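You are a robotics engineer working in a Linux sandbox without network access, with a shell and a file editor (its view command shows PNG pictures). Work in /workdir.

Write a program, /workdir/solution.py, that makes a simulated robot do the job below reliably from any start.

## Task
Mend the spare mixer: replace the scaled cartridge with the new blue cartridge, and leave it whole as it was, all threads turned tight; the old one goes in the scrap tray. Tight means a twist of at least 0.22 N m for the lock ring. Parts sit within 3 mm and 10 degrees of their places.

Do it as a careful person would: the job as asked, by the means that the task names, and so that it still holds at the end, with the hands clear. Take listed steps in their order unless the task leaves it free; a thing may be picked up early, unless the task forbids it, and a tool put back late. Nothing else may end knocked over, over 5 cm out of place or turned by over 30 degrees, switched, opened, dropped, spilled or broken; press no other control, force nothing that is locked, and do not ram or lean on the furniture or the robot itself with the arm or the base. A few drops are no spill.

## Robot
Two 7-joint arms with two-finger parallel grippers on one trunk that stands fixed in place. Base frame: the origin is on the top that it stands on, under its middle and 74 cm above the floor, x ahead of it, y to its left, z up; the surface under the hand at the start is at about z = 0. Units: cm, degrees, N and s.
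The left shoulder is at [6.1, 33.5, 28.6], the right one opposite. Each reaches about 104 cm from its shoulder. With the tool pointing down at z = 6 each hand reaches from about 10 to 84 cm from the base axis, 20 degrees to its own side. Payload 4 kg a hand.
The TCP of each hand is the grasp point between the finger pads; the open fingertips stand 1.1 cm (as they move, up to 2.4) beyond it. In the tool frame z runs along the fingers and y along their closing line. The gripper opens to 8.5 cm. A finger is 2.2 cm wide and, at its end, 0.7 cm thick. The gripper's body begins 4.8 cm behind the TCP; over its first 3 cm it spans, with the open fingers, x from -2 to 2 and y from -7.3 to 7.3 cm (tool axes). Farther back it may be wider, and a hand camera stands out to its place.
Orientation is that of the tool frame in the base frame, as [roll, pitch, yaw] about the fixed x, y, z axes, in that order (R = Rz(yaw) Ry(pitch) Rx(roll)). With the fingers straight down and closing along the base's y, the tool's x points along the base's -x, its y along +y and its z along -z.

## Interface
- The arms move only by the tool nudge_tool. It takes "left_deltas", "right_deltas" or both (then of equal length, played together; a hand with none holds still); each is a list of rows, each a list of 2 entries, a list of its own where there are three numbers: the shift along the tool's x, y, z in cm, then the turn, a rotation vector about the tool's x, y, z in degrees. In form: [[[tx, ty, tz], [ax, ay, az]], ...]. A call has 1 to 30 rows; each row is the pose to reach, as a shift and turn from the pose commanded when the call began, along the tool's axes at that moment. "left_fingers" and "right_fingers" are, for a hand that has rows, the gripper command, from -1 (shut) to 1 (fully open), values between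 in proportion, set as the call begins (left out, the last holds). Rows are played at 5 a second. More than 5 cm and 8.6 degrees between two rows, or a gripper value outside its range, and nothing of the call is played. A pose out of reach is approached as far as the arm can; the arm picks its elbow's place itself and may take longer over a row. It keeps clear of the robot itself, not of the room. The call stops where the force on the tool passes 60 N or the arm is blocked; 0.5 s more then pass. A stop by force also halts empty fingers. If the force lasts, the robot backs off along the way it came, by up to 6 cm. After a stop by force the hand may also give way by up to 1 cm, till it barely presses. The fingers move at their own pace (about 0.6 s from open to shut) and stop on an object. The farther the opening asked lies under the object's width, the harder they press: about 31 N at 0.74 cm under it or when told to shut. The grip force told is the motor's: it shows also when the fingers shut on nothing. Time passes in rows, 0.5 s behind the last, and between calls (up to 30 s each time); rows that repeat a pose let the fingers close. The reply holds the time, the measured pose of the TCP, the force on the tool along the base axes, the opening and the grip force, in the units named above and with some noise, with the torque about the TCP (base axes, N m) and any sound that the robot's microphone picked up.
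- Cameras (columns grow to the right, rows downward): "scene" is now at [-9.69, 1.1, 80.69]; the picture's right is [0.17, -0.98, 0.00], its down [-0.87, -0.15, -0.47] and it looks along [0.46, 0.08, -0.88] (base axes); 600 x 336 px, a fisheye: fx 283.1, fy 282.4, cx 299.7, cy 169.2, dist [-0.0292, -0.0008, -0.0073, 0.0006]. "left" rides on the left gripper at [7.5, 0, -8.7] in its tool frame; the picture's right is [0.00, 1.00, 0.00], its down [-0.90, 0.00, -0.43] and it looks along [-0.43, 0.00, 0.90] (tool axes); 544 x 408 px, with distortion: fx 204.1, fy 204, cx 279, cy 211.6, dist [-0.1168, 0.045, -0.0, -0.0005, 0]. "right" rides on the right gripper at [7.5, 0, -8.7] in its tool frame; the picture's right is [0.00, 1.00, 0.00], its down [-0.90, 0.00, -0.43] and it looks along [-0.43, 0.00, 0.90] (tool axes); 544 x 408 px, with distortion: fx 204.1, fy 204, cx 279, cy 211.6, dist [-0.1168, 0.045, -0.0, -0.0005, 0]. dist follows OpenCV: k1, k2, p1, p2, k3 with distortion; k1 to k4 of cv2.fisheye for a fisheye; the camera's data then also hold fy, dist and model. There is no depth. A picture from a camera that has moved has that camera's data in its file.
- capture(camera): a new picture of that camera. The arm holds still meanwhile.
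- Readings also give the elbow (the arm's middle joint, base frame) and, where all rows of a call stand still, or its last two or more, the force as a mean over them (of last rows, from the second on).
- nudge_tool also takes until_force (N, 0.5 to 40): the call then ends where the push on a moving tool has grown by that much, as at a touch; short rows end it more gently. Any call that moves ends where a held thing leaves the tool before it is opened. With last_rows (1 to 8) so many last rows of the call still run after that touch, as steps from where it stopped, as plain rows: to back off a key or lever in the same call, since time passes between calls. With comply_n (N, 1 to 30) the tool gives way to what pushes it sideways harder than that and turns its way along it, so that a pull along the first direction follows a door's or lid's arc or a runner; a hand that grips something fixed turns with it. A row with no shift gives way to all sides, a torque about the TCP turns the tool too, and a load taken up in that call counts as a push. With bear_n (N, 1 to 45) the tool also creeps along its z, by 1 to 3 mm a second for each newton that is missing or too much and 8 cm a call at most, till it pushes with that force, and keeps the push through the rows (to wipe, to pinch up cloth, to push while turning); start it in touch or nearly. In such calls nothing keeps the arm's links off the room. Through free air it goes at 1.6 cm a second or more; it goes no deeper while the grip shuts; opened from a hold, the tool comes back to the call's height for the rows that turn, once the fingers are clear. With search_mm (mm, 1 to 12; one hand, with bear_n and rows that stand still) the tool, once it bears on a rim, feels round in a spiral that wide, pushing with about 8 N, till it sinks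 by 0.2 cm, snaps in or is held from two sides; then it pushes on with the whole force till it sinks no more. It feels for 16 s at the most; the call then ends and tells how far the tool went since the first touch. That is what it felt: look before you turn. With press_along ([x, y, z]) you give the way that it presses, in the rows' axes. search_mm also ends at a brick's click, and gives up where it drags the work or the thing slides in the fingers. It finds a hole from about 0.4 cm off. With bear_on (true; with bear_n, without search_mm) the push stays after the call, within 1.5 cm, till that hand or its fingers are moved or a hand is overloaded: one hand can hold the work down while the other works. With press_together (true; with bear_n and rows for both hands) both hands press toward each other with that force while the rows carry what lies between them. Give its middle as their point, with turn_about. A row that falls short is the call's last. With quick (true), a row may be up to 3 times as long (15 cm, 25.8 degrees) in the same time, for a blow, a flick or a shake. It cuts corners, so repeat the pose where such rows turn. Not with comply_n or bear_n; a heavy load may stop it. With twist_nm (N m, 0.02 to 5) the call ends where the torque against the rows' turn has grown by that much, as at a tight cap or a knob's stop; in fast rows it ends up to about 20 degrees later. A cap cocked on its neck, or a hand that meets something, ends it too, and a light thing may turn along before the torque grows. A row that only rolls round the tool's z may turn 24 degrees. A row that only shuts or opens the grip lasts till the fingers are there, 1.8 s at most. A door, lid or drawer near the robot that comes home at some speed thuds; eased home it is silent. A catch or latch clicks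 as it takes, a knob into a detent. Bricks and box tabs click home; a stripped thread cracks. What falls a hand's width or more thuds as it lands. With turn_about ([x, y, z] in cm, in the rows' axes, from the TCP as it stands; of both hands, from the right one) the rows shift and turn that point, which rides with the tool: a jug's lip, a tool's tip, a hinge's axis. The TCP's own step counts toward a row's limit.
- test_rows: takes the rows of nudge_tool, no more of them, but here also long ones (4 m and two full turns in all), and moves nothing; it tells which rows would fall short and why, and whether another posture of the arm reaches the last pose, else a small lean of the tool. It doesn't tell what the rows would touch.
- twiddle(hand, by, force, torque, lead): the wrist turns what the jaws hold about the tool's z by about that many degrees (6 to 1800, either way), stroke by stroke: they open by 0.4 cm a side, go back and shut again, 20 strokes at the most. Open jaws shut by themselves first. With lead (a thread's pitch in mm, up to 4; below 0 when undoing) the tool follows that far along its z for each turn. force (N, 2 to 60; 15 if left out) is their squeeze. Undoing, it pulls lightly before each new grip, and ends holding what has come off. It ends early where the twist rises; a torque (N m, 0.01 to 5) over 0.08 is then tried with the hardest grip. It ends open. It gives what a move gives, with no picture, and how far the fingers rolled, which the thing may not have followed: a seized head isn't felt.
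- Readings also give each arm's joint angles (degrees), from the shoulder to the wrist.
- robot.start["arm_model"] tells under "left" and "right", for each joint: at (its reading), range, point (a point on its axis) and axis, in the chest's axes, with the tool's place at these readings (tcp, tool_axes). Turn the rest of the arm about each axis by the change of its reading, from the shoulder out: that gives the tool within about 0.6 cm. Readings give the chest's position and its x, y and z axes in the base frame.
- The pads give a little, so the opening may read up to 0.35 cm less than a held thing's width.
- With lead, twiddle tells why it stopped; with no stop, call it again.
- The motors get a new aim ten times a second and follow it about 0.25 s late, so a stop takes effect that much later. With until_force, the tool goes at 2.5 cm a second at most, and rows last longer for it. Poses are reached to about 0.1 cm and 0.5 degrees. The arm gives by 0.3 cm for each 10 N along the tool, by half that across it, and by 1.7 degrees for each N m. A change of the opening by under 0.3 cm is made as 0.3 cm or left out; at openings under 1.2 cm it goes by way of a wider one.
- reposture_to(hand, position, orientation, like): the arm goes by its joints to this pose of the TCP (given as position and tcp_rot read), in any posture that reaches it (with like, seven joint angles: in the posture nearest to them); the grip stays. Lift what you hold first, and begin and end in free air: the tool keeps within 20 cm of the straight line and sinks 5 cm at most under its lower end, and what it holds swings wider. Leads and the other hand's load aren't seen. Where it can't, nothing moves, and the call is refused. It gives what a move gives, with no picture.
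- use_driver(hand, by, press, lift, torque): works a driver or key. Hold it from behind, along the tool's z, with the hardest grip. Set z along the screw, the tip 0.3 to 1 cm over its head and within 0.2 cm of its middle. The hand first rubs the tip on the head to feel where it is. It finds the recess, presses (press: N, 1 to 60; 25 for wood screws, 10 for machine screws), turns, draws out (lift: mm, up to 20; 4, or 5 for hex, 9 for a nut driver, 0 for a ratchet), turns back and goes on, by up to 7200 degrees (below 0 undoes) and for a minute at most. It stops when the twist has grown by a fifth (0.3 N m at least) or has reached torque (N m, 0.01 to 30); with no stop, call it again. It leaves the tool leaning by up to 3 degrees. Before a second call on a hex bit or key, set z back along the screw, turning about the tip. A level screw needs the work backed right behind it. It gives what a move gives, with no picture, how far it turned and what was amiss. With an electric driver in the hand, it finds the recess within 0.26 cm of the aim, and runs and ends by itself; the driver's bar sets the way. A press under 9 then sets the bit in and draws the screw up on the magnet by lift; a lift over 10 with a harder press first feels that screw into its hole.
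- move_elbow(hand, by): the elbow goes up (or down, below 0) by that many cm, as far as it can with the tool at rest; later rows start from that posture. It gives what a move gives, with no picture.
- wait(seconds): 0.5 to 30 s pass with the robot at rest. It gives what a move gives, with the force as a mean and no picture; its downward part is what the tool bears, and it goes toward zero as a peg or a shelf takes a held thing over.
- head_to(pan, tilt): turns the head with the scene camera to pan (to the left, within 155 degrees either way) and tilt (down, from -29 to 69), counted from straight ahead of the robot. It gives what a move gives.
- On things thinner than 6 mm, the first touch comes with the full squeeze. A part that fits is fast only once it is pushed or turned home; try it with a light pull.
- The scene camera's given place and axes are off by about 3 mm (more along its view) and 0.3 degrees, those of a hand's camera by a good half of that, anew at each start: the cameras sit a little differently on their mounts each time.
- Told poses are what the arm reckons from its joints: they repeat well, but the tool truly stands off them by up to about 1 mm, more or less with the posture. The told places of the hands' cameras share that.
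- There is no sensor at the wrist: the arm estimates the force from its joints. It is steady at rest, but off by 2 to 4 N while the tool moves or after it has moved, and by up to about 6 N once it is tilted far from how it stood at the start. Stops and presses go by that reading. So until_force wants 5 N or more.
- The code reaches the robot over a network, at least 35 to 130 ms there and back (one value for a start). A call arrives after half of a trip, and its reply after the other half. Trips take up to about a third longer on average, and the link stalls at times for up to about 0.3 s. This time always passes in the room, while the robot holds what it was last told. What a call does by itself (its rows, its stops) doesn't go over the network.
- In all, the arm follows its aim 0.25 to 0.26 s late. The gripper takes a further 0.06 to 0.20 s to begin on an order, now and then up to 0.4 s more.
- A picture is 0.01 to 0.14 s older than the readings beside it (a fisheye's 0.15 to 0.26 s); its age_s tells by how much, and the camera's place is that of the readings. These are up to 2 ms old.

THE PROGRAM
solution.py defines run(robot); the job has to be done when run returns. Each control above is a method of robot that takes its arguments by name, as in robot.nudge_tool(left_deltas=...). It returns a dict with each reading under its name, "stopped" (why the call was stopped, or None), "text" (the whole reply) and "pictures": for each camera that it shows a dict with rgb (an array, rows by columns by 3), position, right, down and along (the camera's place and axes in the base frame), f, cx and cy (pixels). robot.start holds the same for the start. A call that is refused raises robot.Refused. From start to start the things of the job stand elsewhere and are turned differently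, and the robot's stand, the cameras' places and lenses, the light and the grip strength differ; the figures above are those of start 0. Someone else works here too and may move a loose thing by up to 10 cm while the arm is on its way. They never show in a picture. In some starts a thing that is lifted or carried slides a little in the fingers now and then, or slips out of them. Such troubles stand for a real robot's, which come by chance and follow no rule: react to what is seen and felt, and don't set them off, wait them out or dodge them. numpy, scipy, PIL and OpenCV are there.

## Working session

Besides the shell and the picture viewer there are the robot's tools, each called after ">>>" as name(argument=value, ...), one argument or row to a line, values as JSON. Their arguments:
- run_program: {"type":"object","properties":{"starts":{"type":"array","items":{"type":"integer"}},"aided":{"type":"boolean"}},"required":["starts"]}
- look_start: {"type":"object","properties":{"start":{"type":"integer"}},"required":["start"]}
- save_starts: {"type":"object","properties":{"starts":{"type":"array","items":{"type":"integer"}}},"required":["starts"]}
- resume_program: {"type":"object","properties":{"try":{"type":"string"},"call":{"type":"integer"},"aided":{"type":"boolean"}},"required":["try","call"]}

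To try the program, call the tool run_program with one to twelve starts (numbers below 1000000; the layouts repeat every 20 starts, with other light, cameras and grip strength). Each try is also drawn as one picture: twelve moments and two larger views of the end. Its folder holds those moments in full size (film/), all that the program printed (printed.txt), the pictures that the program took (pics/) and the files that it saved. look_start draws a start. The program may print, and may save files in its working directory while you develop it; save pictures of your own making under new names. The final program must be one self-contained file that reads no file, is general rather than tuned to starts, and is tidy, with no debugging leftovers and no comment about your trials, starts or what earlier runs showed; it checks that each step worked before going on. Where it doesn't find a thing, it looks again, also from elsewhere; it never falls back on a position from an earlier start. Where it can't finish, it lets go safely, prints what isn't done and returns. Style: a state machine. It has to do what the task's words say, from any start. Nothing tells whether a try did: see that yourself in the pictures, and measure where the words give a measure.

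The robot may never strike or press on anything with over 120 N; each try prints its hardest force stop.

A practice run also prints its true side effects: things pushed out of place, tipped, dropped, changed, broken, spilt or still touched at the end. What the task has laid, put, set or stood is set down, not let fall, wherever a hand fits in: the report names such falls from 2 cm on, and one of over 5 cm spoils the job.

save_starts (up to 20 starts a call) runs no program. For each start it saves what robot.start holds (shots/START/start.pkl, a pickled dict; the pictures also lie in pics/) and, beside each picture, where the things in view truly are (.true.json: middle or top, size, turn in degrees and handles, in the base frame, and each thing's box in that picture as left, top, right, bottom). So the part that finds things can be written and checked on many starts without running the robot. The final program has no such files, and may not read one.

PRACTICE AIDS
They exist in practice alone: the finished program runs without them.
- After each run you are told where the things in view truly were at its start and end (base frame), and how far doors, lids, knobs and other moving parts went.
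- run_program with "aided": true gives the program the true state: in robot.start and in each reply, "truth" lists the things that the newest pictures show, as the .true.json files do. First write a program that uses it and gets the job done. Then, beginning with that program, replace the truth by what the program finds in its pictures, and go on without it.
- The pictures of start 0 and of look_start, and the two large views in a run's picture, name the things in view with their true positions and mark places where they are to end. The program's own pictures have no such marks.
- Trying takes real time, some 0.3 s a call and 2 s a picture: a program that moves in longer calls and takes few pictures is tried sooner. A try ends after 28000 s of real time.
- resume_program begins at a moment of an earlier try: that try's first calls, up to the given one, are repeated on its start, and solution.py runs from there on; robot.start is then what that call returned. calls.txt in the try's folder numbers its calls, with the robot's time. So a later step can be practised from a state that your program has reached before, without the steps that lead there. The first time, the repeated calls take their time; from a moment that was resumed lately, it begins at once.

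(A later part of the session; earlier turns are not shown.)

>>> run_program(
  starts=[5,8,9,14,4,6,7,10],
  aided=true,
)

```text
start 5: the program ran to its end; ended at 454 s after 269 calls; force stops 0; side effects: none; picture: runs/024_start5/film.png
truly, at the start (base frame, cm): blue cartridge middle [36.4, 20.8, 4.4], turned -119.0 degrees; dome cover middle [35.1, -6.5, 15.3], turned -90.0 degrees; mixer handle middle [35.1, -3.1, 18.5], turned -90.0 degrees; mixer scrap top [39.6, -24.5, 1.4], turned -90.0 degrees; mixer leaflet middle [61.1, -27.2, 13.3], turned -95.0 degrees; scrap tray middle [39.6, -24.5, 2.3], turned -90.0 degrees; spare mixer middle [35.1, -1.6, 8.1], turned -90.0 degrees; mixer parts board middle [33.6, -4.0, 0.5], turned -90.0 degrees; tidy parts board middle [59.1, -19.0, 78.7], turned -90.0 degrees
truly, at the end (base frame, cm): dome cover middle [35.0, -6.5, 15.3], turned -90.0 degrees; mixer handle middle [35.1, -3.1, 18.5], turned -91.0 degrees; scaled cartridge middle [39.8, -24.7, 4.8], turned -90.0 degrees; mixer scrap top [39.6, -24.5, 1.4], turned -90.0 degrees; spare mixer middle [35.1, -1.6, 8.1], turned -91.0 degrees; mixer parts board middle [33.6, -4.0, 0.5], turned -90.0 degrees; scrap tray middle [39.6, -24.5, 2.3], turned -90.0 degrees; mixer leaflet middle [61.1, -27.2, 13.3], turned -95.0 degrees
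The mixer is mended.

start 8: the program ran to its end; ended at 486 s after 311 calls; force stops 0; side effects: none; picture: runs/024_start8/film.png
truly, at the start (base frame, cm): blue cartridge middle [27.1, 34.0, 4.4], turned 1.0 degrees; dome cover middle [30.1, 8.5, 15.3], turned -90.0 degrees; mixer handle middle [30.1, 11.9, 18.5], turned -90.0 degrees; mixer scrap top [34.6, -9.5, 1.4], turned -90.0 degrees; mixer leaflet middle [54.9, -13.5, 13.3], turned -90.0 degrees; scrap tray middle [34.6, -9.5, 2.3], turned -90.0 degrees; spare mixer middle [30.1, 13.4, 8.1], turned -90.0 degrees; mixer parts board middle [28.6, 11.0, 0.5], turned -90.0 degrees; square flask middle [49.6, 16.0, 83.0], turned -84.0 degrees
truly, at the end (base frame, cm): dome cover middle [30.1, 8.4, 15.3], turned -91.0 degrees; mixer handle middle [30.1, 11.8, 18.5], turned -91.0 degrees; scaled cartridge middle [34.7, -9.8, 4.8], turned -90.0 degrees; mixer scrap top [34.6, -9.6, 1.4], turned -90.0 degrees; spare mixer middle [30.1, 13.3, 8.1], turned -90.0 degrees; mixer parts board middle [28.6, 11.0, 0.5], turned -90.0 degrees; mixer leaflet middle [54.9, -13.5, 13.3], turned -90.0 degrees; scrap tray middle [34.6, -9.6, 2.3], turned -90.0 degrees
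put_on: the lock ring has slipped
The mixer is mended.

start 9: the program ran to its end; ended at 656 s after 399 calls; force stops 0; side effects: none; picture: runs/024_start9/film.png
truly, at the start (base frame, cm): blue cartridge middle [26.0, 17.7, 4.4], turned 86.0 degrees; dome cover middle [30.1, -6.5, 15.3], turned -90.0 degrees; mixer handle middle [30.1, -3.1, 18.5], turned -90.0 degrees; mixer scrap top [34.6, -24.5, 1.4], turned -90.0 degrees; spare mixer middle [30.1, -1.6, 8.1], turned -90.0 degrees; mixer parts board middle [28.6, -4.0, 0.5], turned -90.0 degrees; scrap tray middle [34.6, -24.5, 2.3], turned -90.0 degrees; mixer leaflet middle [55.0, -25.1, 13.3], turned -87.0 degrees; tidy parts board middle [54.1, -19.0, 78.7], turned -90.0 degrees
truly, at the end (base frame, cm): dome cover middle [33.5, -4.1, 15.3], turned -87.0 degrees; mixer handle middle [32.7, -0.8, 18.5], turned -76.0 degrees; scaled cartridge middle [37.5, -23.1, 4.8], turned -76.0 degrees; mixer scrap top [37.3, -22.9, 1.4], turned -88.0 degrees; spare mixer middle [32.3, 0.6, 8.1], turned -76.0 degrees; mixer parts board middle [30.7, -2.6, 0.5], turned -88.0 degrees; scrap tray middle [37.3, -22.9, 2.3], turned -88.0 degrees; mixer leaflet middle [55.1, -25.1, 13.3], turned -87.0 degrees
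put_away: the lock ring has slipped
unscrew: the fingers hold 0.0 cm, not 4.9
inspect: the mixer is not where it was
put_on: the lock ring has slipped
The mixer is mended.

start 14: the program ran to its end; ended at 545 s after 319 calls; force stops 0; side effects: none; picture: runs/024_start14/film.png
truly, at the start (base frame, cm): blue cartridge middle [31.4, 18.3, 4.4], turned 126.0 degrees; dome cover middle [30.1, -6.5, 15.3], turned -90.0 degrees; mixer handle middle [30.1, -3.1, 18.5], turned -90.0 degrees; mixer scrap top [34.6, -24.5, 1.4], turned -90.0 degrees; mixer leaflet middle [55.5, -35.7, 13.3], turned -96.0 degrees; spare mixer middle [30.1, -1.6, 8.1], turned -90.0 degrees; scrap tray middle [34.6, -24.5, 2.3], turned -90.0 degrees; mixer parts board middle [28.6, -4.0, 0.5], turned -90.0 degrees; tidy parts board middle [54.1, -19.0, 78.7], turned -90.0 degrees; tidy tray middle [51.6, -19.0, 78.2], turned -90.0 degrees
truly, at the end (base frame, cm): dome cover middle [30.1, -6.4, 15.3], turned -91.0 degrees; mixer handle middle [29.5, -3.0, 18.5], turned -79.0 degrees; scaled cartridge middle [34.7, -24.6, 4.8], turned -81.0 degrees; mixer scrap top [34.6, -24.5, 1.4], turned -90.0 degrees; spare mixer middle [29.4, -1.6, 8.1], turned -82.0 degrees; mixer parts board middle [28.6, -4.0, 0.5], turned -90.0 degrees; mixer leaflet middle [55.5, -35.7, 13.3], turned -96.0 degrees; scrap tray middle [34.6, -24.5, 2.3], turned -90.0 degrees
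put_away: the lock ring has slipped
put_on: the handle has slipped
The mixer is mended.

start 4: the program ran to its end; ended at 442 s after 266 calls; force stops 0; side effects: none; picture: runs/024_start4/film.png
truly, at the start (base frame, cm): blue cartridge middle [28.3, 18.4, 4.4], turned 142.0 degrees; dome cover middle [30.1, -6.5, 15.3], turned -90.0 degrees; mixer handle middle [30.1, -3.1, 18.5], turned -90.0 degrees; mixer scrap top [34.6, -24.5, 1.4], turned -90.0 degrees; scrap tray middle [34.6, -24.5, 2.3], turned -90.0 degrees; spare mixer middle [30.1, -1.6, 8.1], turned -90.0 degrees; mixer leaflet middle [56.2, -25.6, 13.3], turned -95.0 degrees; mixer parts board middle [28.6, -4.0, 0.5], turned -90.0 degrees; tidy parts board middle [54.1, -19.0, 78.7], turned -90.0 degrees
truly, at the end (base frame, cm): dome cover middle [30.0, -6.5, 15.3], turned -90.0 degrees; mixer handle middle [30.1, -3.1, 18.5], turned -91.0 degrees; scaled cartridge middle [34.7, -24.6, 4.8], turned -90.0 degrees; mixer scrap top [34.6, -24.5, 1.4], turned -90.0 degrees; spare mixer middle [30.1, -1.7, 8.1], turned -90.0 degrees; mixer parts board middle [28.6, -4.0, 0.5], turned -90.0 degrees; scrap tray middle [34.6, -24.5, 2.3], turned -90.0 degrees; mixer leaflet middle [56.2, -25.6, 13.3], turned -95.0 degrees
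The mixer is mended.

start 6: the program ran to its end; ended at 433 s after 252 calls; force stops 0; side effects: none; picture: runs/024_start6/film.png
truly, at the start (base frame, cm): blue cartridge middle [28.0, 23.4, 4.4], turned 165.0 degrees; dome cover middle [30.1, -1.5, 15.3], turned -90.0 degrees; mixer handle middle [30.1, 1.9, 18.5], turned -90.0 degrees; mixer scrap top [34.6, -19.5, 1.4], turned -90.0 degrees; mixer leaflet middle [55.7, -32.7, 13.3], turned -87.0 degrees; scrap tray middle [34.6, -19.5, 2.3], turned -90.0 degrees; spare mixer middle [30.1, 3.4, 8.1], turned -90.0 degrees; tidy parts board middle [54.1, -14.0, 78.7], turned -90.0 degrees; mixer parts board middle [28.6, 1.0, 0.5], turned -90.0 degrees; tidy tray middle [51.6, -14.0, 78.2], turned -90.0 degrees; sponge cradle middle [48.1, -34.0, 79.1], turned -95.0 degrees
truly, at the end (base frame, cm): dome cover middle [30.0, -1.5, 15.3], turned -90.0 degrees; mixer handle middle [30.1, 1.9, 18.5], turned -92.0 degrees; scaled cartridge middle [34.6, -19.6, 4.8], turned -90.0 degrees; mixer scrap top [34.6, -19.5, 1.4], turned -90.0 degrees; spare mixer middle [30.0, 3.4, 8.1], turned -90.0 degrees; mixer parts board middle [28.6, 1.0, 0.5], turned -90.0 degrees; mixer leaflet middle [55.7, -32.7, 13.3], turned -87.0 degrees; scrap tray middle [34.6, -19.5, 2.3], turned -90.0 degrees
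The mixer is mended.

start 7: the program ran to its end; ended at 500 s after 302 calls; force stops 0; side effects: none; picture: runs/024_start7/film.png
truly, at the start (base frame, cm): blue cartridge middle [34.6, 20.3, 4.4], turned 50.0 degrees; dome cover middle [35.1, -6.5, 15.3], turned -90.0 degrees; mixer handle middle [35.1, -3.1, 18.5], turned -90.0 degrees; mixer scrap top [39.6, -24.5, 1.4], turned -90.0 degrees; mixer leaflet middle [59.8, -28.9, 13.3], turned -89.0 degrees; scrap tray middle [39.6, -24.5, 2.3], turned -90.0 degrees; spare mixer middle [35.1, -1.6, 8.1], turned -90.0 degrees; mixer parts board middle [33.6, -4.0, 0.5], turned -90.0 degrees; tidy tray middle [56.6, -19.0, 78.2], turned -90.0 degrees; tidy parts board middle [59.1, -19.0, 78.7], turned -90.0 degrees; square flask middle [54.6, 1.0, 83.0], turned -84.0 degrees
truly, at the end (base frame, cm): dome cover middle [35.1, -6.5, 15.3], turned -90.0 degrees; mixer handle middle [35.2, -3.2, 18.5], turned -91.0 degrees; scaled cartridge middle [39.8, -24.7, 4.8], turned -90.0 degrees; mixer scrap top [39.6, -24.5, 1.4], turned -90.0 degrees; spare mixer middle [35.1, -1.7, 8.1], turned -90.0 degrees; mixer parts board middle [33.6, -4.0, 0.5], turned -90.0 degrees; mixer leaflet middle [59.8, -28.9, 13.3], turned -89.0 degrees; scrap tray middle [39.6, -24.5, 2.3], turned -90.0 degrees
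put_on: the blue cartridge has slipped
The mixer is mended.

start 10: the program ran to its end; ended at 437 s after 279 calls; force stops 0; side effects: none; picture: runs/024_start10/film.png
truly, at the start (base frame, cm): blue cartridge middle [30.0, 28.0, 4.4], turned -21.0 degrees; dome cover middle [30.1, 3.5, 15.3], turned -90.0 degrees; mixer handle middle [30.1, 6.9, 18.5], turned -90.0 degrees; mixer scrap top [34.6, -14.5, 1.4], turned -90.0 degrees; mixer leaflet middle [56.1, -14.1, 13.3], turned -96.0 degrees; scrap tray middle [34.6, -14.5, 2.3], turned -90.0 degrees; spare mixer middle [30.1, 8.4, 8.1], turned -90.0 degrees; mixer parts board middle [28.6, 6.0, 0.5], turned -90.0 degrees
truly, at the end (base frame, cm): dome cover middle [30.1, 3.4, 15.3], turned -89.0 degrees; mixer handle middle [30.3, 6.8, 18.5], turned -92.0 degrees; scaled cartridge middle [34.7, -14.8, 4.8], turned -90.0 degrees; mixer scrap top [34.6, -14.5, 1.4], turned -90.0 degrees; spare mixer middle [30.1, 8.3, 8.1], turned -90.0 degrees; mixer parts board middle [28.6, 6.0, 0.5], turned -90.0 degrees; scrap tray middle [34.6, -14.5, 2.3], turned -90.0 degrees; mixer leaflet middle [56.1, -14.1, 13.3], turned -96.0 degrees
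The mixer is mended.
```

```bash
cd /workdir; awk '/^UNSCREW/{f=1} /^SCRAP/{f=0} f' runs/024_start9/log.txt | grep -v "roll -2" | cut -c1-190 | head -40; echo; awk '/^UNSCREW/{f=1} /^SCRAP/{f=0} f' runs/024_start14/log.txt | grep -v "roll -2" | cut -c1-190 | head -24
```

```text
UNSCREW call 52 t 70.9 lock ring
   roll 240 yaw 255.3 z 16.43 T -0.02 F [2.1, 0.9, -3.0] False 150.0
   roll 240 yaw 255.3 z 16.53 T -0.04 F [-1.6, 1.4, -0.5] False 31.0
   roll 240 yaw 255.3 z 16.63 T -0.02 F [0.4, 0.8, -0.5] False -91.0
   roll 240 yaw 255.3 z 16.73 T -0.13 F [1.0, 0.5, -0.6] False 150.0
   roll 240 yaw 255.4 z 16.84 T 0.02 F [-1.6, 0.0, -1.6] False 31.0
   !! MOVED 140.7 lock ring [30.0, -6.5, 15.4] 31.0 -> [30.1, -6.5, 17.0] 30.0 0
PUT_AWAY call 83 t 140.7 lock ring
   !! STOP 84 142.1 [30.05, -6.56, 21.62] stopped in row 5 (left hand): the held thing left the tool; the commanded pose is now the measured one
  ## put_away: the lock ring has slipped
RECOVER call 84 t 142.1 lock ring
INSPECT call 87 t 146.5 lock ring
 q0.13/0.36 q0.50/0.03 q0.82/0.02 q0.26/0.25   look_into_mixer [29.97 -6.53  0.   89.02  0.  ] lock ring err [-0.13  0.04] -1.0 tilt 0
UNSCREW call 90 t 152.2 lock ring
   !! MOVED 166.3 lock ring [30.1, -6.5, 15.4] 32.0 -> [30.4, -6.2, 15.4] 40.0 0
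   !! MOVED 166.3 scaled cartridge [30.1, -6.7, 15.2] -90.0 -> [30.5, -6.4, 15.2] -85.0 0
   !! MOVED 166.3 spare mixer [30.1, -1.7, 8.1] -90.0 -> [29.9, -1.4, 8.1] -85.0 0
   roll 240 yaw 254.3 z 16.39 T -0.57 F [3.4, -3.9, -3.4] False 40.0
   !! STOP 103 179.0 [29.96, -6.84, 16.62] stopped in row 7 (left hand): the held thing left the tool; the commanded pose is now the measured one
   !! MOVED 179.0 blue cartridge [26.0, 17.7, 4.4] 86.0 -> [24.3, 20.1, 4.4] 87.0 0
   !! MOVED 179.0 lock ring [30.4, -6.2, 15.4] 40.0 -> [29.9, -3.2, 15.4] 21.0 0
   !! MOVED 179.0 dome cover [20.0, -20.8, 2.5] -90.0 -> [18.7, -18.5, 2.5] -90.0 0
   !! MOVED 179.0 mixer handle [20.2, -11.5, 2.5] -90.0 -> [18.7, -9.3, 2.5] -89.0 0
   !! MOVED 179.0 scaled cartridge [30.5, -6.4, 15.2] -85.0 -> [29.9, -3.4, 15.2] -77.0 0
   !! MOVED 179.0 spare mixer [29.9, -1.4, 8.1] -85.0 -> [28.8, 1.5, 8.1] -77.0 0
   !! MOVED 179.0 scrap tray [34.6, -24.5, 2.3] -90.0 -> [33.2, -22.1, 2.3] -90.0 0
   roll 240 yaw 99.8 z 16.62 T -0.02 F [-2.1, -0.4, -1.6] True 21.0
   !! MOVED 182.4 lock ring [29.9, -3.2, 15.4] 21.0 -> [32.4, -2.7, 16.0] 14.0 10
   !! MOVED 182.4 scaled cartridge [29.9, -3.4, 15.2] -77.0 -> [32.5, -2.8, 15.8] -77.0 10
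   !! MOVED 182.4 spare mixer [28.8, 1.5, 8.1] -77.0 -> [30.1, 1.8, 8.8] -77.0 10
   roll -85 yaw 14.7 z 16.92 T 0.28 F [-9.2, -1.5, 3.4] False 14.0
   !! MOVED 183.4 lock ring [32.4, -2.7, 16.0] 14.0 -> [32.7, -2.6, 16.0] 13.0 11
   !! MOVED 187.2 blue cartridge [24.3, 20.1, 4.4] 87.0 -> [27.4, 19.1, 4.4] 88.0 0
   !! MOVED 187.2 lock ring [32.7, -2.6, 16.0] 13.0 -> [33.6, -4.1, 15.4] 28.0 0
   !! MOVED 187.2 dome cover [18.7, -18.5, 2.5] -90.0 -> [22.6, -19.6, 2.5] -88.0 0
   !! MOVED 187.2 mixer handle [18.8, -9.3, 2.5] -89.0 -> [22.6, -10.0, 1.9] -84.0 19
   !! MOVED 187.2 scaled cartridge [32.8, -2.7, 15.8] -77.0 -> [33.6, -4.2, 15.2] -76.0 0
   !! MOVED 187.2 spare mixer [30.2, 1.8, 8.9] -77.0 -> [32.4, 0.6, 8.1] -76.0 0
   !! MOVED 187.2 scrap tray [33.3, -22.1, 2.3] -90.0 -> [37.3, -22.9, 2.3] -88.0 0
  ## unscrew: the fingers hold 0.0 cm, not 4.9

UNSCREW call 44 t 64.0 lock ring
   roll 240 yaw 254.8 z 16.44 T -0.07 F [-0.1, 0.9, -0.3] False 150.0
   roll 240 yaw 255.1 z 16.46 T -0.1 F [-1.5, -2.2, -1.4] False 31.0
   roll 240 yaw 255.0 z 16.63 T 0.02 F [-1.5, 1.7, 0.6] False -92.0
   roll 240 yaw 255.5 z 16.7 T 0.08 F [0.0, 0.9, 0.0] False 148.0
   roll 240 yaw 255.0 z 16.88 T -0.01 F [-1.7, 0.9, -0.7] False 28.0
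   !! MOVED 132.9 lock ring [30.1, -6.5, 15.4] 28.0 -> [30.1, -6.4, 17.0] 28.0 1
PUT_AWAY call 75 t 132.9 lock ring
   !! STOP 76 134.2 [30.05, -6.38, 21.65] stopped in row 5 (left hand): the held thing left the tool; the commanded pose is now the measured one
  ## put_away: the lock ring has slipped
RECOVER call 76 t 134.2 lock ring
INSPECT call 79 t 138.8 lock ring
 q0.10/0.81 q0.43/0.07 q0.73/0.04 q0.19/0.38   look_into_mixer [30.06 -6.44  0.   89.86  0.  ] lock ring err [-0.04  0.03] -0.1 tilt 0
UNSCREW call 82 t 144.5 lock ring
   !! MOVED 156.5 scaled cartridge [30.1, -6.6, 15.2] -89.0 -> [30.1, -6.5, 15.2] -81.0 0
   !! MOVED 156.5 spare mixer [30.1, -1.6, 8.1] -90.0 -> [29.4, -1.6, 8.1] -82.0 0
   roll 240 yaw 254.7 z 16.52 T -0.09 F [-0.4, 0.3, -0.8] False 35.0
   roll 240 yaw 255.6 z 16.66 T -0.05 F [0.3, 6.4, 1.2] False -85.0
   roll 240 yaw 255.4 z 16.62 T 0.1 F [-0.5, 2.6, -0.4] False 156.0
   roll 240 yaw 255.7 z 16.77 T 0.06 F [0.9, 5.5, 1.7] False 37.0
   roll 240 yaw 255.1 z 16.8 T -0.08 F [-1.3, 4.4, -0.7] False -82.0
   !! MOVED 212.7 lock ring [30.1, -6.4, 15.5] -82.0 -> [30.1, -6.5, 17.0] -82.0 0
PUT_AWAY call 111 t 212.7 lock ring
   touch 3.18 lowest 1.75 true-believed [  -0.08   -0.07    0.12 -157.1    -0.3 ] off axis 
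```

```bash
cd /workdir/dev; wc -l sol.py wrap.py; sed -n 1,480p sol.py
```

```text
 1092 sol.py
  105 wrap.py
 1197 total
"""Swap the cartridge of a single-lever mixer.

The left arm does the work, guided by the camera on its hand. After every step it
looks down into the mixer, and the part that it sees on top decides the next state.

Lengths are in cm and angles in degrees. A pose is [x, y, z, yaw, tilt]: a frame with
z up, tilted about its y and then turned about the vertical. A part's frame sits at
the foot of its axis, with x along the spout once it is home. The hand's frame sits
at the TCP, with z up the wrist and the camera on the side of -x.
"""
from collections import Counter
from contextlib import suppress
from dataclasses import dataclass
from typing import Callable

import cv2
import numpy as np
from scipy.ndimage import gaussian_filter1d
from scipy.spatial.transform import Rotation

X, Y, Z, YAW, TILT = range(5)


class Trouble(Exception):
    """A step did not work."""


# ---------------------------------------------------------------- geometry

def make_pose(xy, z=0.0, yaw=0.0, tilt=0.0):
    return np.array([xy[X], xy[Y], z, yaw, tilt], float)


def raised(pose, by):
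    return pose + [0, 0, by, 0, 0]


def at_height(pose, z):
    return raised(pose, z - pose[Z])


def shifted(pose, ahead, left):
    """The pose moved on its level, ahead along its yaw and to the left of that."""
    return np.r_[place(pose * [1, 1, 1, 1, 0], (ahead, left, 0)), pose[3:]]


def frame(pose):
    return Rotation.from_euler("yz", [pose[TILT], pose[YAW]], degrees=True).as_matrix()


def angles_of(axes):
    return np.degrees(np.arctan2([-axes[0, 1], -axes[2, 0]], [axes[1, 1], axes[2, 2]]))


def place(pose, points):
    return np.asarray(points, float) @ frame(pose).T + pose[:3]


def wrap(angle, low=-180):
    return (angle - low) % 360 + low


def bearing(vector):
    return np.degrees(np.arctan2(vector[Y], vector[X]))


def apart(a, b):
    return np.hypot(a[X] - b[X], a[Y] - b[Y])


@dataclass
class Box:
    """An upright prism on a rectangle with rounded corners. Its pose lies in its top."""
    pose: np.ndarray
    half: tuple = (0.0, 0.0)
    rounding: float = 0.0
    depth: float = 0.0

    def outside(self, points):
        """How far points lie outside it, seen from above; below zero within."""
        local = (np.asarray(points)[..., :2] - self.pose[:2]) @ frame(self.pose)[:2, :2]
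        over = np.abs(local) - self.half
        within = np.minimum(over.max(-1), 0)
        return np.linalg.norm(np.maximum(over, 0), axis=-1) + within - self.rounding

    def corners(self, margin=0.0):
        rim = arc(self.rounding + margin + 1e-3, 0, count=16)[:, :3]
        rim += np.sign(rim) * [*self.half, 0]
        return place(self.pose, np.vstack([rim, rim - [0, 0, self.depth]]))


# An edge is a row of points with their tangents, run with the inside on its left.

def arc(radius, z, start=0, end=360, count=48):
    turn = np.radians(start + (end - start) * (np.arange(count) + 0.5) / count)
    cos, sin = np.cos(turn), np.sin(turn)
    return np.c_[radius * cos, radius * sin, 0 * turn + z, -sin, cos, 0 * turn]


def line(start, end, count):
    way = np.subtract(end, start)
    points = start + (np.arange(count)[:, None] + 0.5) / count * way
    return np.c_[points, np.tile(way / np.linalg.norm(way), (count, 1))]


def square(half, z):
    side = line((half, -0.7 * half, z), (half, 0.7 * half, z), 6).reshape(-1, 3)
    turns = [make_pose((0, 0), yaw=yaw) for yaw in (0, 90, 180, 270)]
    return np.vstack([place(turn, side).reshape(-1, 6) for turn in turns])


# ---------------------------------------------------------------- colours

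LIGHT, WARMTH, GREEN = range(3)


def is_chrome(colour):
    return (np.abs(colour[..., WARMTH]) < 0.06) & (np.abs(colour[..., GREEN]) < 0.02)


def is_brass(colour):
    return (colour[..., WARMTH] > 0.2) & (colour[..., GREEN] > 0.035)


def is_blue(colour):
    return colour[..., WARMTH] < -0.1


def is_red(colour):
    return colour[..., GREEN] < -0.08


def is_wood(colour):
    return colour[..., WARMTH] > 0.13


def is_scale(colour):
    return (np.abs(colour[..., WARMTH] - 0.11) < 0.055) & (colour[..., GREEN] > 0.002)


def white_balance(rgb):
    """Gains that turn the room's prevailing grey into a neutral mid grey."""
    pixels = cv2.blur(rgb.astype(np.float32), (5, 5))[::3, ::3].reshape(-1, 3)
    pixels = pixels[(pixels.min(1) > 35) & (pixels.max(1) < 245)]
    tint = np.log(pixels / pixels[:, 1:2])
    warmth = tint[:, 0] - tint[:, 2]
    grey = warmth < np.percentile(warmth, 60)
    for _ in range(3):
        grey = np.abs(tint - np.median(tint[grey], 0)).max(1) < 0.08
    return 120 / np.median(pixels[grey], 0)


# How the colour changes across an edge, going outward.
ANY = (0, 0, 0)
WARMER = (0, 1, 0)
LIGHTER = (1, 0, 0)
OFF_CHROME = (-0.4, 0.9, 0)
OFF_BRASS = (0, -0.5, -0.8)
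ONTO_BRASS = (0, 0.5, 0.8)


# ---------------------------------------------------------------- the things

@dataclass(frozen=True, eq=False)
class Part:
    name: str
    colour: Callable
    area: float             # seen from above
    shape: tuple            # cylinders as (x, bottom, top, radius)
    edges: tuple            # what shows from above when it stands loose
    width: float            # where it is gripped
    grip: float             # the TCP's height over its foot
    seat: float             # its foot's height when it is home
    entry: float            # how far above the seat it first meets the mixer
    caught: float           # up to this far above the seat it cannot fall off
    probe: tuple            # opening, and the TCP's height with the fingertips on it at home
    grip_turns: tuple = ()  # the hand's yaw against its own; any, if it is round
    rests: tuple = ((0.0, 0.0),)    # its foot's lift and its tilt on a level top


CARTRIDGE = dict(
    area=9.6, shape=((0, 0, 3.6, 1.9), (0, 3.6, 4.9, 1.25), (0, 4.9, 6.8, 0.65)),
    edges=((arc(1.71, 3.6, -160, 160, 60), WARMER), (square(0.46, 6.8), ANY)),
    width=0.9, grip=7.4, seat=11.75, entry=3.5, caught=2.0, probe=(0.0, 20.9),
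    grip_turns=(0, 90, 180, 270))
OLD = Part("scaled cartridge", is_scale, **CARTRIDGE)
BLUE = Part("blue cartridge", is_blue, **CARTRIDGE)
RING = Part(
    "lock ring", is_brass, area=18.0, shape=((0, 0, 1.7, 2.45),),
    edges=((arc(2.32, 1.7), (0, -0.3, -0.95)), (arc(1.3, 1.7), (0.7, 0, 0.7))),
    width=4.87, grip=2.25, seat=14.1, entry=3.2, caught=2.2, probe=(3.2, 18.1))
DOME = Part(
    "dome cover", is_chrome, area=23.0, shape=((0, 0, 2.9, 2.75),),
    edges=((arc(2.6, 2.0), WARMER), (arc(1.28, 2.9), LIGHTER)),
    width=5.5, grip=2.5, seat=13.85, entry=2.4, caught=1.35, probe=(3.0, 19.05))
HANDLE = Part(
    "handle", is_chrome, area=19.0,
    shape=((0, 0, 2.5, 1.7), (2.5, 1.0, 2.3, 1.0), (4.2, 1.4, 2.5, 1.0),
           (5.9, 1.7, 2.7, 1.0), (7.6, 2.0, 2.9, 1.0)),
    edges=((arc(1.7, 1.85, 35, 325, 40), ANY),
           (np.vstack([line((2.2, -0.76, 1.9), (8.2, -0.76, 2.85), 16),
                       line((8.2, 0.76, 2.85), (2.2, 0.76, 1.9), 16)]), WARMER),
           (line((8.47, -0.5, 2.9), (8.47, 0.5, 2.9), 8), WARMER)),
    width=3.4, grip=2.6, seat=17.05, entry=1.6, caught=1.0, probe=(0.0, 21.63),
    grip_turns=(0, 180), rests=((0.0, 0.0), (0.58, 19.0)))
STACK = (None, BLUE, RING, DOME, HANDLE)

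# The mixer's top from above, and the parts that may then be uppermost.
MIXER_TOPS = (
    (((arc(2.75, 15.95, 25, 335, 60), OFF_CHROME),), (HANDLE,)),
    (((arc(2.75, 15.95, 25, 335, 60), OFF_CHROME), (arc(1.33, 16.7), LIGHTER)), (DOME,)),
    (((arc(2.35, 15.8), OFF_BRASS), (arc(1.32, 15.8), ONTO_BRASS)), (RING,)),
    (((arc(2.25, 15.2), OFF_BRASS), (arc(1.77, 15.2), ONTO_BRASS)), (OLD, BLUE, None)))
BOARD_TOP, BLOCK_TOP, NECK_TOP, STEM_TOP = 1.0, 5.0, 15.2, 18.6
TRAY_FLOOR, TRAY_RIM = 1.4, 3.5
PITCH, THREAD_TURN = 0.15, 1080
TIGHT = 0.35            # N m, with a margin over what is asked

FLIP = np.diag([-1.0, 1.0, -1.0])       # from the hand's frame to the tool's
CAMERA = np.array([-7.5, 0.0, 8.7])
FINGER_ROW = 235        # below this row of its pictures the hand sees itself
YAW_LOW = -45           # the wrist's whole turn begins here
STROKE = (15, 255)      # the wrist's yaws between which the ring is turned
PROBES = ((0, 0), (-0.17, 0), (0.17, 0), (0, 0.17), (0, -0.17), (-0.34, 0), (0.34, 0))
SAFE_HEIGHT = 31.0      # here the fingers pass over everything on the bench
CEILING = 34.0          # up to here the wrist passes under the shelf


# ---------------------------------------------------------------- seeing

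@dataclass
class Blob:
    area: float
    middle: np.ndarray
    core: np.ndarray        # the middle of the largest circle within it
    girth: float            # that circle's radius
    box: Box                # the smallest rectangle round it, x along its length


class View:
    """A picture, held as light, warmth and green, with its camera's geometry."""

    def __init__(self, picture, gain, shift=0.0):
        red, green, blue = cv2.split(picture["rgb"].astype(np.float32) * np.float32(gain))
        total = red + green + blue + 20
        self.colour = cv2.merge([np.log(total / 380), (red - blue) / total,
                                 (green - (red + blue) / 2) / total])
        self.smooth = cv2.GaussianBlur(self.colour, (0, 0), 1.0)
        u, _, vt = np.linalg.svd([picture["right"], picture["down"], picture["along"]])
        self.axes = u @ vt
        self.position = np.add(picture["position"], shift)
        self.focal = np.array([picture["f"], picture.get("fy", picture["f"])])
        self.centre = np.array([picture["cx"], picture["cy"]])
        self.dist = picture["dist"]
        self.fisheye = "fish" in picture["model"]

    def project(self, points):
        local = (points - self.position) @ self.axes.T
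        xy = local[..., :2] / np.maximum(local[..., 2:], 1e-3)
        r2, k = (xy ** 2).sum(-1, keepdims=True), self.dist
        if self.fisheye:
            r = np.sqrt(r2) + 1e-9
            t = np.arctan(r)
            xy = xy * t / r * np.polyval([k[3], k[2], k[1], k[0], 1], t * t)
        else:
            x, y = xy[..., :1], xy[..., 1:]
            skew = [2 * k[2] * x * y + k[3] * (r2 + 2 * x * x),
                    2 * k[3] * x * y + k[2] * (r2 + 2 * y * y)]
            xy = xy * np.polyval([k[4], k[1], k[0], 1], r2) + np.concatenate(skew, -1)
        return xy * self.focal + self.centre

    def read(self, pixels, image=None):
        grid = pixels.astype(np.float32).reshape(len(pixels), -1, 2)
        values = cv2.remap(self.colour if image is None else image, grid, None, cv2.INTER_LINEAR)
        return values.reshape(pixels.shape[:-1] + (-1,))

    def colour_at(self, points):
        return self.read(self.project(points))

    def covered(self, boxes, margin=0.0):
        """The pixels that these boxes cover."""
        mask = np.zeros(self.colour.shape[:2], np.uint8)
        for box in boxes:
            pixels = self.project(box.corners(margin)).clip(-1e4, 1e4).astype(np.int32)
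            cv2.fillConvexPoly(mask, cv2.convexHull(pixels), 1)
        return mask > 0

    def blobs(self, mask, z, bridge=0.3, step=0.1, reach=42):
        """The patches of a mask, laid on the level z, the largest first."""
        mask = mask.astype(np.float32)
        if not self.fisheye:
            mask[FINGER_ROW:] = 0
        origin = (self.position + self.axes[2] * (z - self.position[Z]) / self.axes[2, Z])[:2] - reach
        ticks = np.arange(0, 2 * reach, step)
        xs, ys = np.meshgrid(ticks + origin[X], ticks + origin[Y])
        plan = np.uint8(self.read(self.project(np.dstack([xs, ys, 0 * xs + z])), mask)[..., 0] > 0.5)
        for operation, size in ((cv2.MORPH_OPEN, 0.3), (cv2.MORPH_CLOSE, bridge)):
            plan = cv2.morphologyEx(plan, operation, np.ones((int(size / step) | 1,) * 2, np.uint8))
        found = []
        for contour in cv2.findContours(plan, cv2.RETR_EXTERNAL, cv2.CHAIN_APPROX_SIMPLE)[0]:
            if cv2.contourArea(contour) * step ** 2 < 2:
                continue
            filled = cv2.drawContours(np.zeros_like(plan), [contour], 0, 1, -1)
            depth = cv2.distanceTransform(filled, cv2.DIST_L2, 5)
            middle, core = (np.argwhere(patch).mean(0)[::-1] * step + origin
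                            for patch in (filled, depth > 0.95 * depth.max()))
            centre, size, yaw = cv2.minAreaRect(contour)
            pose = make_pose(np.multiply(centre, step) + origin, z, yaw + 90 * (size[1] > size[0]))
            box = Box(pose, (max(size) * step / 2, min(size) * step / 2))
            found.append(Blob(filled.sum() * step ** 2, middle, core, depth.max() * step, box))
        return sorted(found, key=lambda blob: -blob.area)

    def edge_strength(self, pixels, along, sense, offsets):
        """How clearly an edge of the given sense shows at each offset across each point."""
        across = along @ [[0, 1], [-1, 0]]
        grid = (pixels[:, None, None] + offsets[:, None, None] * across[:, None, None]
                + np.array([[-1], [0], [1]]) * along[:, None, None])
        step = offsets[1] - offsets[0]
        slope = gaussian_filter1d(self.read(grid).mean(2), 0.7 / step, axis=1, order=1)
        slope *= np.array([1.0, 3.5, 6.0]) / step
        return np.where(sense.any(1)[:, None], np.maximum((slope * sense[:, None]).sum(2), 0),
                        np.linalg.norm(slope, axis=2))

    def fit(self, edges, pose, reach=0.8, turn=0):
        """Shift and turn a model onto the picture. Gives its pose and the share of it that shows."""
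        model = np.vstack([points for points, _ in edges])
        member = np.repeat(np.eye(len(edges)), [len(points) for points, _ in edges], axis=0)
        sense = member @ [change for _, change in edges]
        free = [X, Y, YAW] if turn else [X, Y]
        each, step = np.arange(len(model)), 0.25
        pose, swell = np.array(pose, float), np.zeros(len(edges))

        def measure(moves):
            pixels = self.project(place(pose, model[:, :3]))
            along = self.project(place(pose, model[:, :3] + 0.01 * model[:, 3:])) - pixels
            along /= np.linalg.norm(along, axis=1, keepdims=True)
            nudged = [self.project(place(pose + 0.01 * unit, model[:, :3])) for unit in np.eye(5)]
            rates = ((np.array(nudged) - pixels) * (along @ [[0, 1], [-1, 0]])).sum(2).T / 0.01
            span = int((np.abs(moves @ rates.T).max() + 5) / step)
            offsets = np.arange(-span, span + 1) * step
            return rates, offsets, self.edge_strength(pixels, along, sense, offsets)

        shifts = np.arange(-reach, reach + 0.01, 0.06)
        moves = np.stack(np.meshgrid(shifts, shifts, 0, np.arange(-turn, turn + 1), 0), -1).reshape(-1, 5)
        rates, offsets, strength = measure(moves)
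        index = np.rint((moves @ rates.T - offsets[0]) / step).astype(int)
        pose += moves[np.tanh(strength / 0.15)[each, index].mean(1).argmax()]

        for _ in range(3):
            rates, offsets, strength = measure(np.zeros(5))
            inner = strength[:, 1:-1]
            peaks = inner * (inner >= strength[:, :-2]) * (inner > strength[:, 2:])
            near = np.exp(-0.5 * ((offsets[1:-1] - (member @ swell)[:, None]) / 1.2) ** 2)
            best = (peaks * near).argmax(1) + 1
            before, top, after = (strength[each, best + k] for k in (-1, 0, 1))
            seen = offsets[best] + step / 2 * (before - after) / np.minimum(before - 2 * top + after, -1e-6)
            trust = np.tanh(top / 0.12) ** 2 * (np.abs(seen) < 3)
            system = np.c_[rates[:, free], member]
            damping = np.diag([0.01] * len(free) + [1.5] * len(edges))
            answer = np.r_[np.zeros(len(free)), swell]
            for _ in range(6):
                weighted = system.T * trust / (1 + ((seen - system @ answer) / 0.5) ** 2) ** 2
                answer = np.linalg.solve(weighted @ system + damping, weighted @ seen)
            pose[free] += answer[:len(free)]
            swell = answer[len(free):]
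        good = (top > 0.06) & (np.abs(seen - system @ answer) < 0.6) & (np.abs(seen) < 2)
        return pose, np.mean(good @ member / member.sum(0))


def find_board(view):
    for blob in view.blobs(is_wood(view.smooth), BOARD_TOP, bridge=2.0, step=0.25, reach=60):
        if 26 < blob.box.half[0] < 30.5 and 12 < blob.box.half[1] < 15.5:
            blob.box.pose[YAW] = blob.box.pose[YAW] % 180
            return blob.box
    return None


def find_tray(view):
    for blob in view.blobs(is_red(view.smooth), TRAY_RIM - 0.5, bridge=1.0):
        if 4.5 < blob.box.half[0] < 7 and 3.5 < blob.box.half[1] < 6:
            return Box(at_height(blob.box.pose, TRAY_RIM), (5.5, 4.5), depth=TRAY_RIM - BOARD_TOP)
    return None


def find_mixer(view, board):
    """The mixer's rough pose: a metal disc with the spout for a tail."""
    metal = is_chrome(view.smooth) | is_brass(view.smooth)
    inland = Box(board.pose, np.subtract(board.half, 1.0))
    for blob in view.blobs(metal & view.covered([inland]), NECK_TOP):
        if 2.0 < blob.girth < 3.8 and blob.box.half[0] > 6:
            return make_pose(blob.core, yaw=bearing(blob.middle - blob.core))
    return None


def uppermost(view, mixer):
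    """Tell the part on top of the mixer by the colours round its axis."""
    def zone(z, inner, outer):
        rings = [arc(radius, z)[:, :3] for radius in np.linspace(inner, outer, 4)]
        return np.median(view.colour_at(place(mixer, np.vstack(rings))), 0)

    collar, body, neck = zone(16.5, 0.8, 1.1), zone(15.5, 1.45, 1.65), zone(15.5, 1.92, 2.15)
    if neck[WARMTH] < 0.15:
        return HANDLE if is_chrome(collar) else DOME
    if is_brass(body):
        return RING
    if is_blue(collar):
        return BLUE
    return OLD if collar[LIGHT] - neck[LIGHT] > -0.35 else None


def read_mixer(view, guess):
    """The mixer's pose and its uppermost part, from a picture taken straight above it."""
    fits = [(*view.fit(edges, guess), parts) for edges, parts in MIXER_TOPS]
    for pose, quality, parts in sorted(fits, key=lambda fitted: -fitted[1]):
        part = uppermost(view, pose)
        if quality > 0.45 and part in parts:
            along, across = np.meshgrid(np.linspace(4, 11, 30), np.linspace(-1.8, 1.8, 61))
            for _ in range(5):
                warmth = view.colour_at(place(pose, np.dstack([along, across, 0 * along + 13])))[..., WARMTH]
                spout = np.clip((0.09 - warmth) / 0.04, 0, 1)
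                pose[YAW] += bearing([(spout * along).sum(), (spout * across).sum()])
            if 0.3 < spout.mean() < 0.8:
                return pose, part
    return None


def key_yaw(view, pose):
    """The yaw of a standing blue cartridge, whose key points away from the spout."""
    level = make_pose(pose, pose[Z])
    rims = [arc(radius, 3.6, count=360)[:, :3] for radius in (1.86, 1.93, 2.0)]
    warmth = view.colour_at(place(level, rims))[..., WARMTH]
    blueness = np.clip(-warmth / 0.15, 0, 1).mean(0)
    return gaussian_filter1d(blueness, 5, mode="wrap").argmax() + 0.5 - 180


def read_part(view, part, guess):
    """A standing part's pose and how well it fits, from a picture taken straight above it."""
    if part is BLUE:
        guess = view.fit(part.edges[:1], guess)[0]
        guess[YAW] = key_yaw(view, guess)
    turn = 8 if part.grip_turns else 0
    rests = [make_pose(guess, guess[Z] + lift, guess[YAW], tilt) for lift, tilt in part.rests]
    pose, _ = max((view.fit(part.edges, rest, turn=turn) for rest in rests), key=lambda fitted: fitted[1])
    return view.fit(part.edges[:2], pose, reach=0.3, turn=turn // 4)


# ---------------------------------------------------------------- moving

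class Arm:
    """One arm, steered by poses of its hand."""

    def __init__(self, robot, side):
        self.robot, self.side, self.reply = robot, side, robot.start

    def reading(self, name):
        return self.reply[f"{self.side}_{name}"]

    @property
    def opening(self):
        return self.reading("opening")

    @property
    def tool(self):
        return Rotation.from_euler("xyz", self.reading("tcp_rot"), degrees=True).as_matrix()

    @property
    def pose(self):
        yaw, tilt = angles_of(self.tool @ FLIP)
        return np.r_[self.reading("position"), wrap(yaw, YAW_LOW), tilt]

    def rows(self, poses):
        rows, last = [], np.zeros(3)
        for pose in poses:
            turn = Rotation.from_matrix(self.tool.T @ frame(pose) @ FLIP).as_rotvec(degrees=True)
            long_way = turn * (1 - 360 / max(np.linalg.norm(turn), 1e-9))
            if turn @ last < 0 and np.linalg.norm(long_way - last) < np.linalg.norm(turn - last):
                turn = long_way
            rows.append([(self.tool.T @ (pose[:3] - self.pose[:3])).tolist(), turn.tolist()])
            last = turn
        return rows
```

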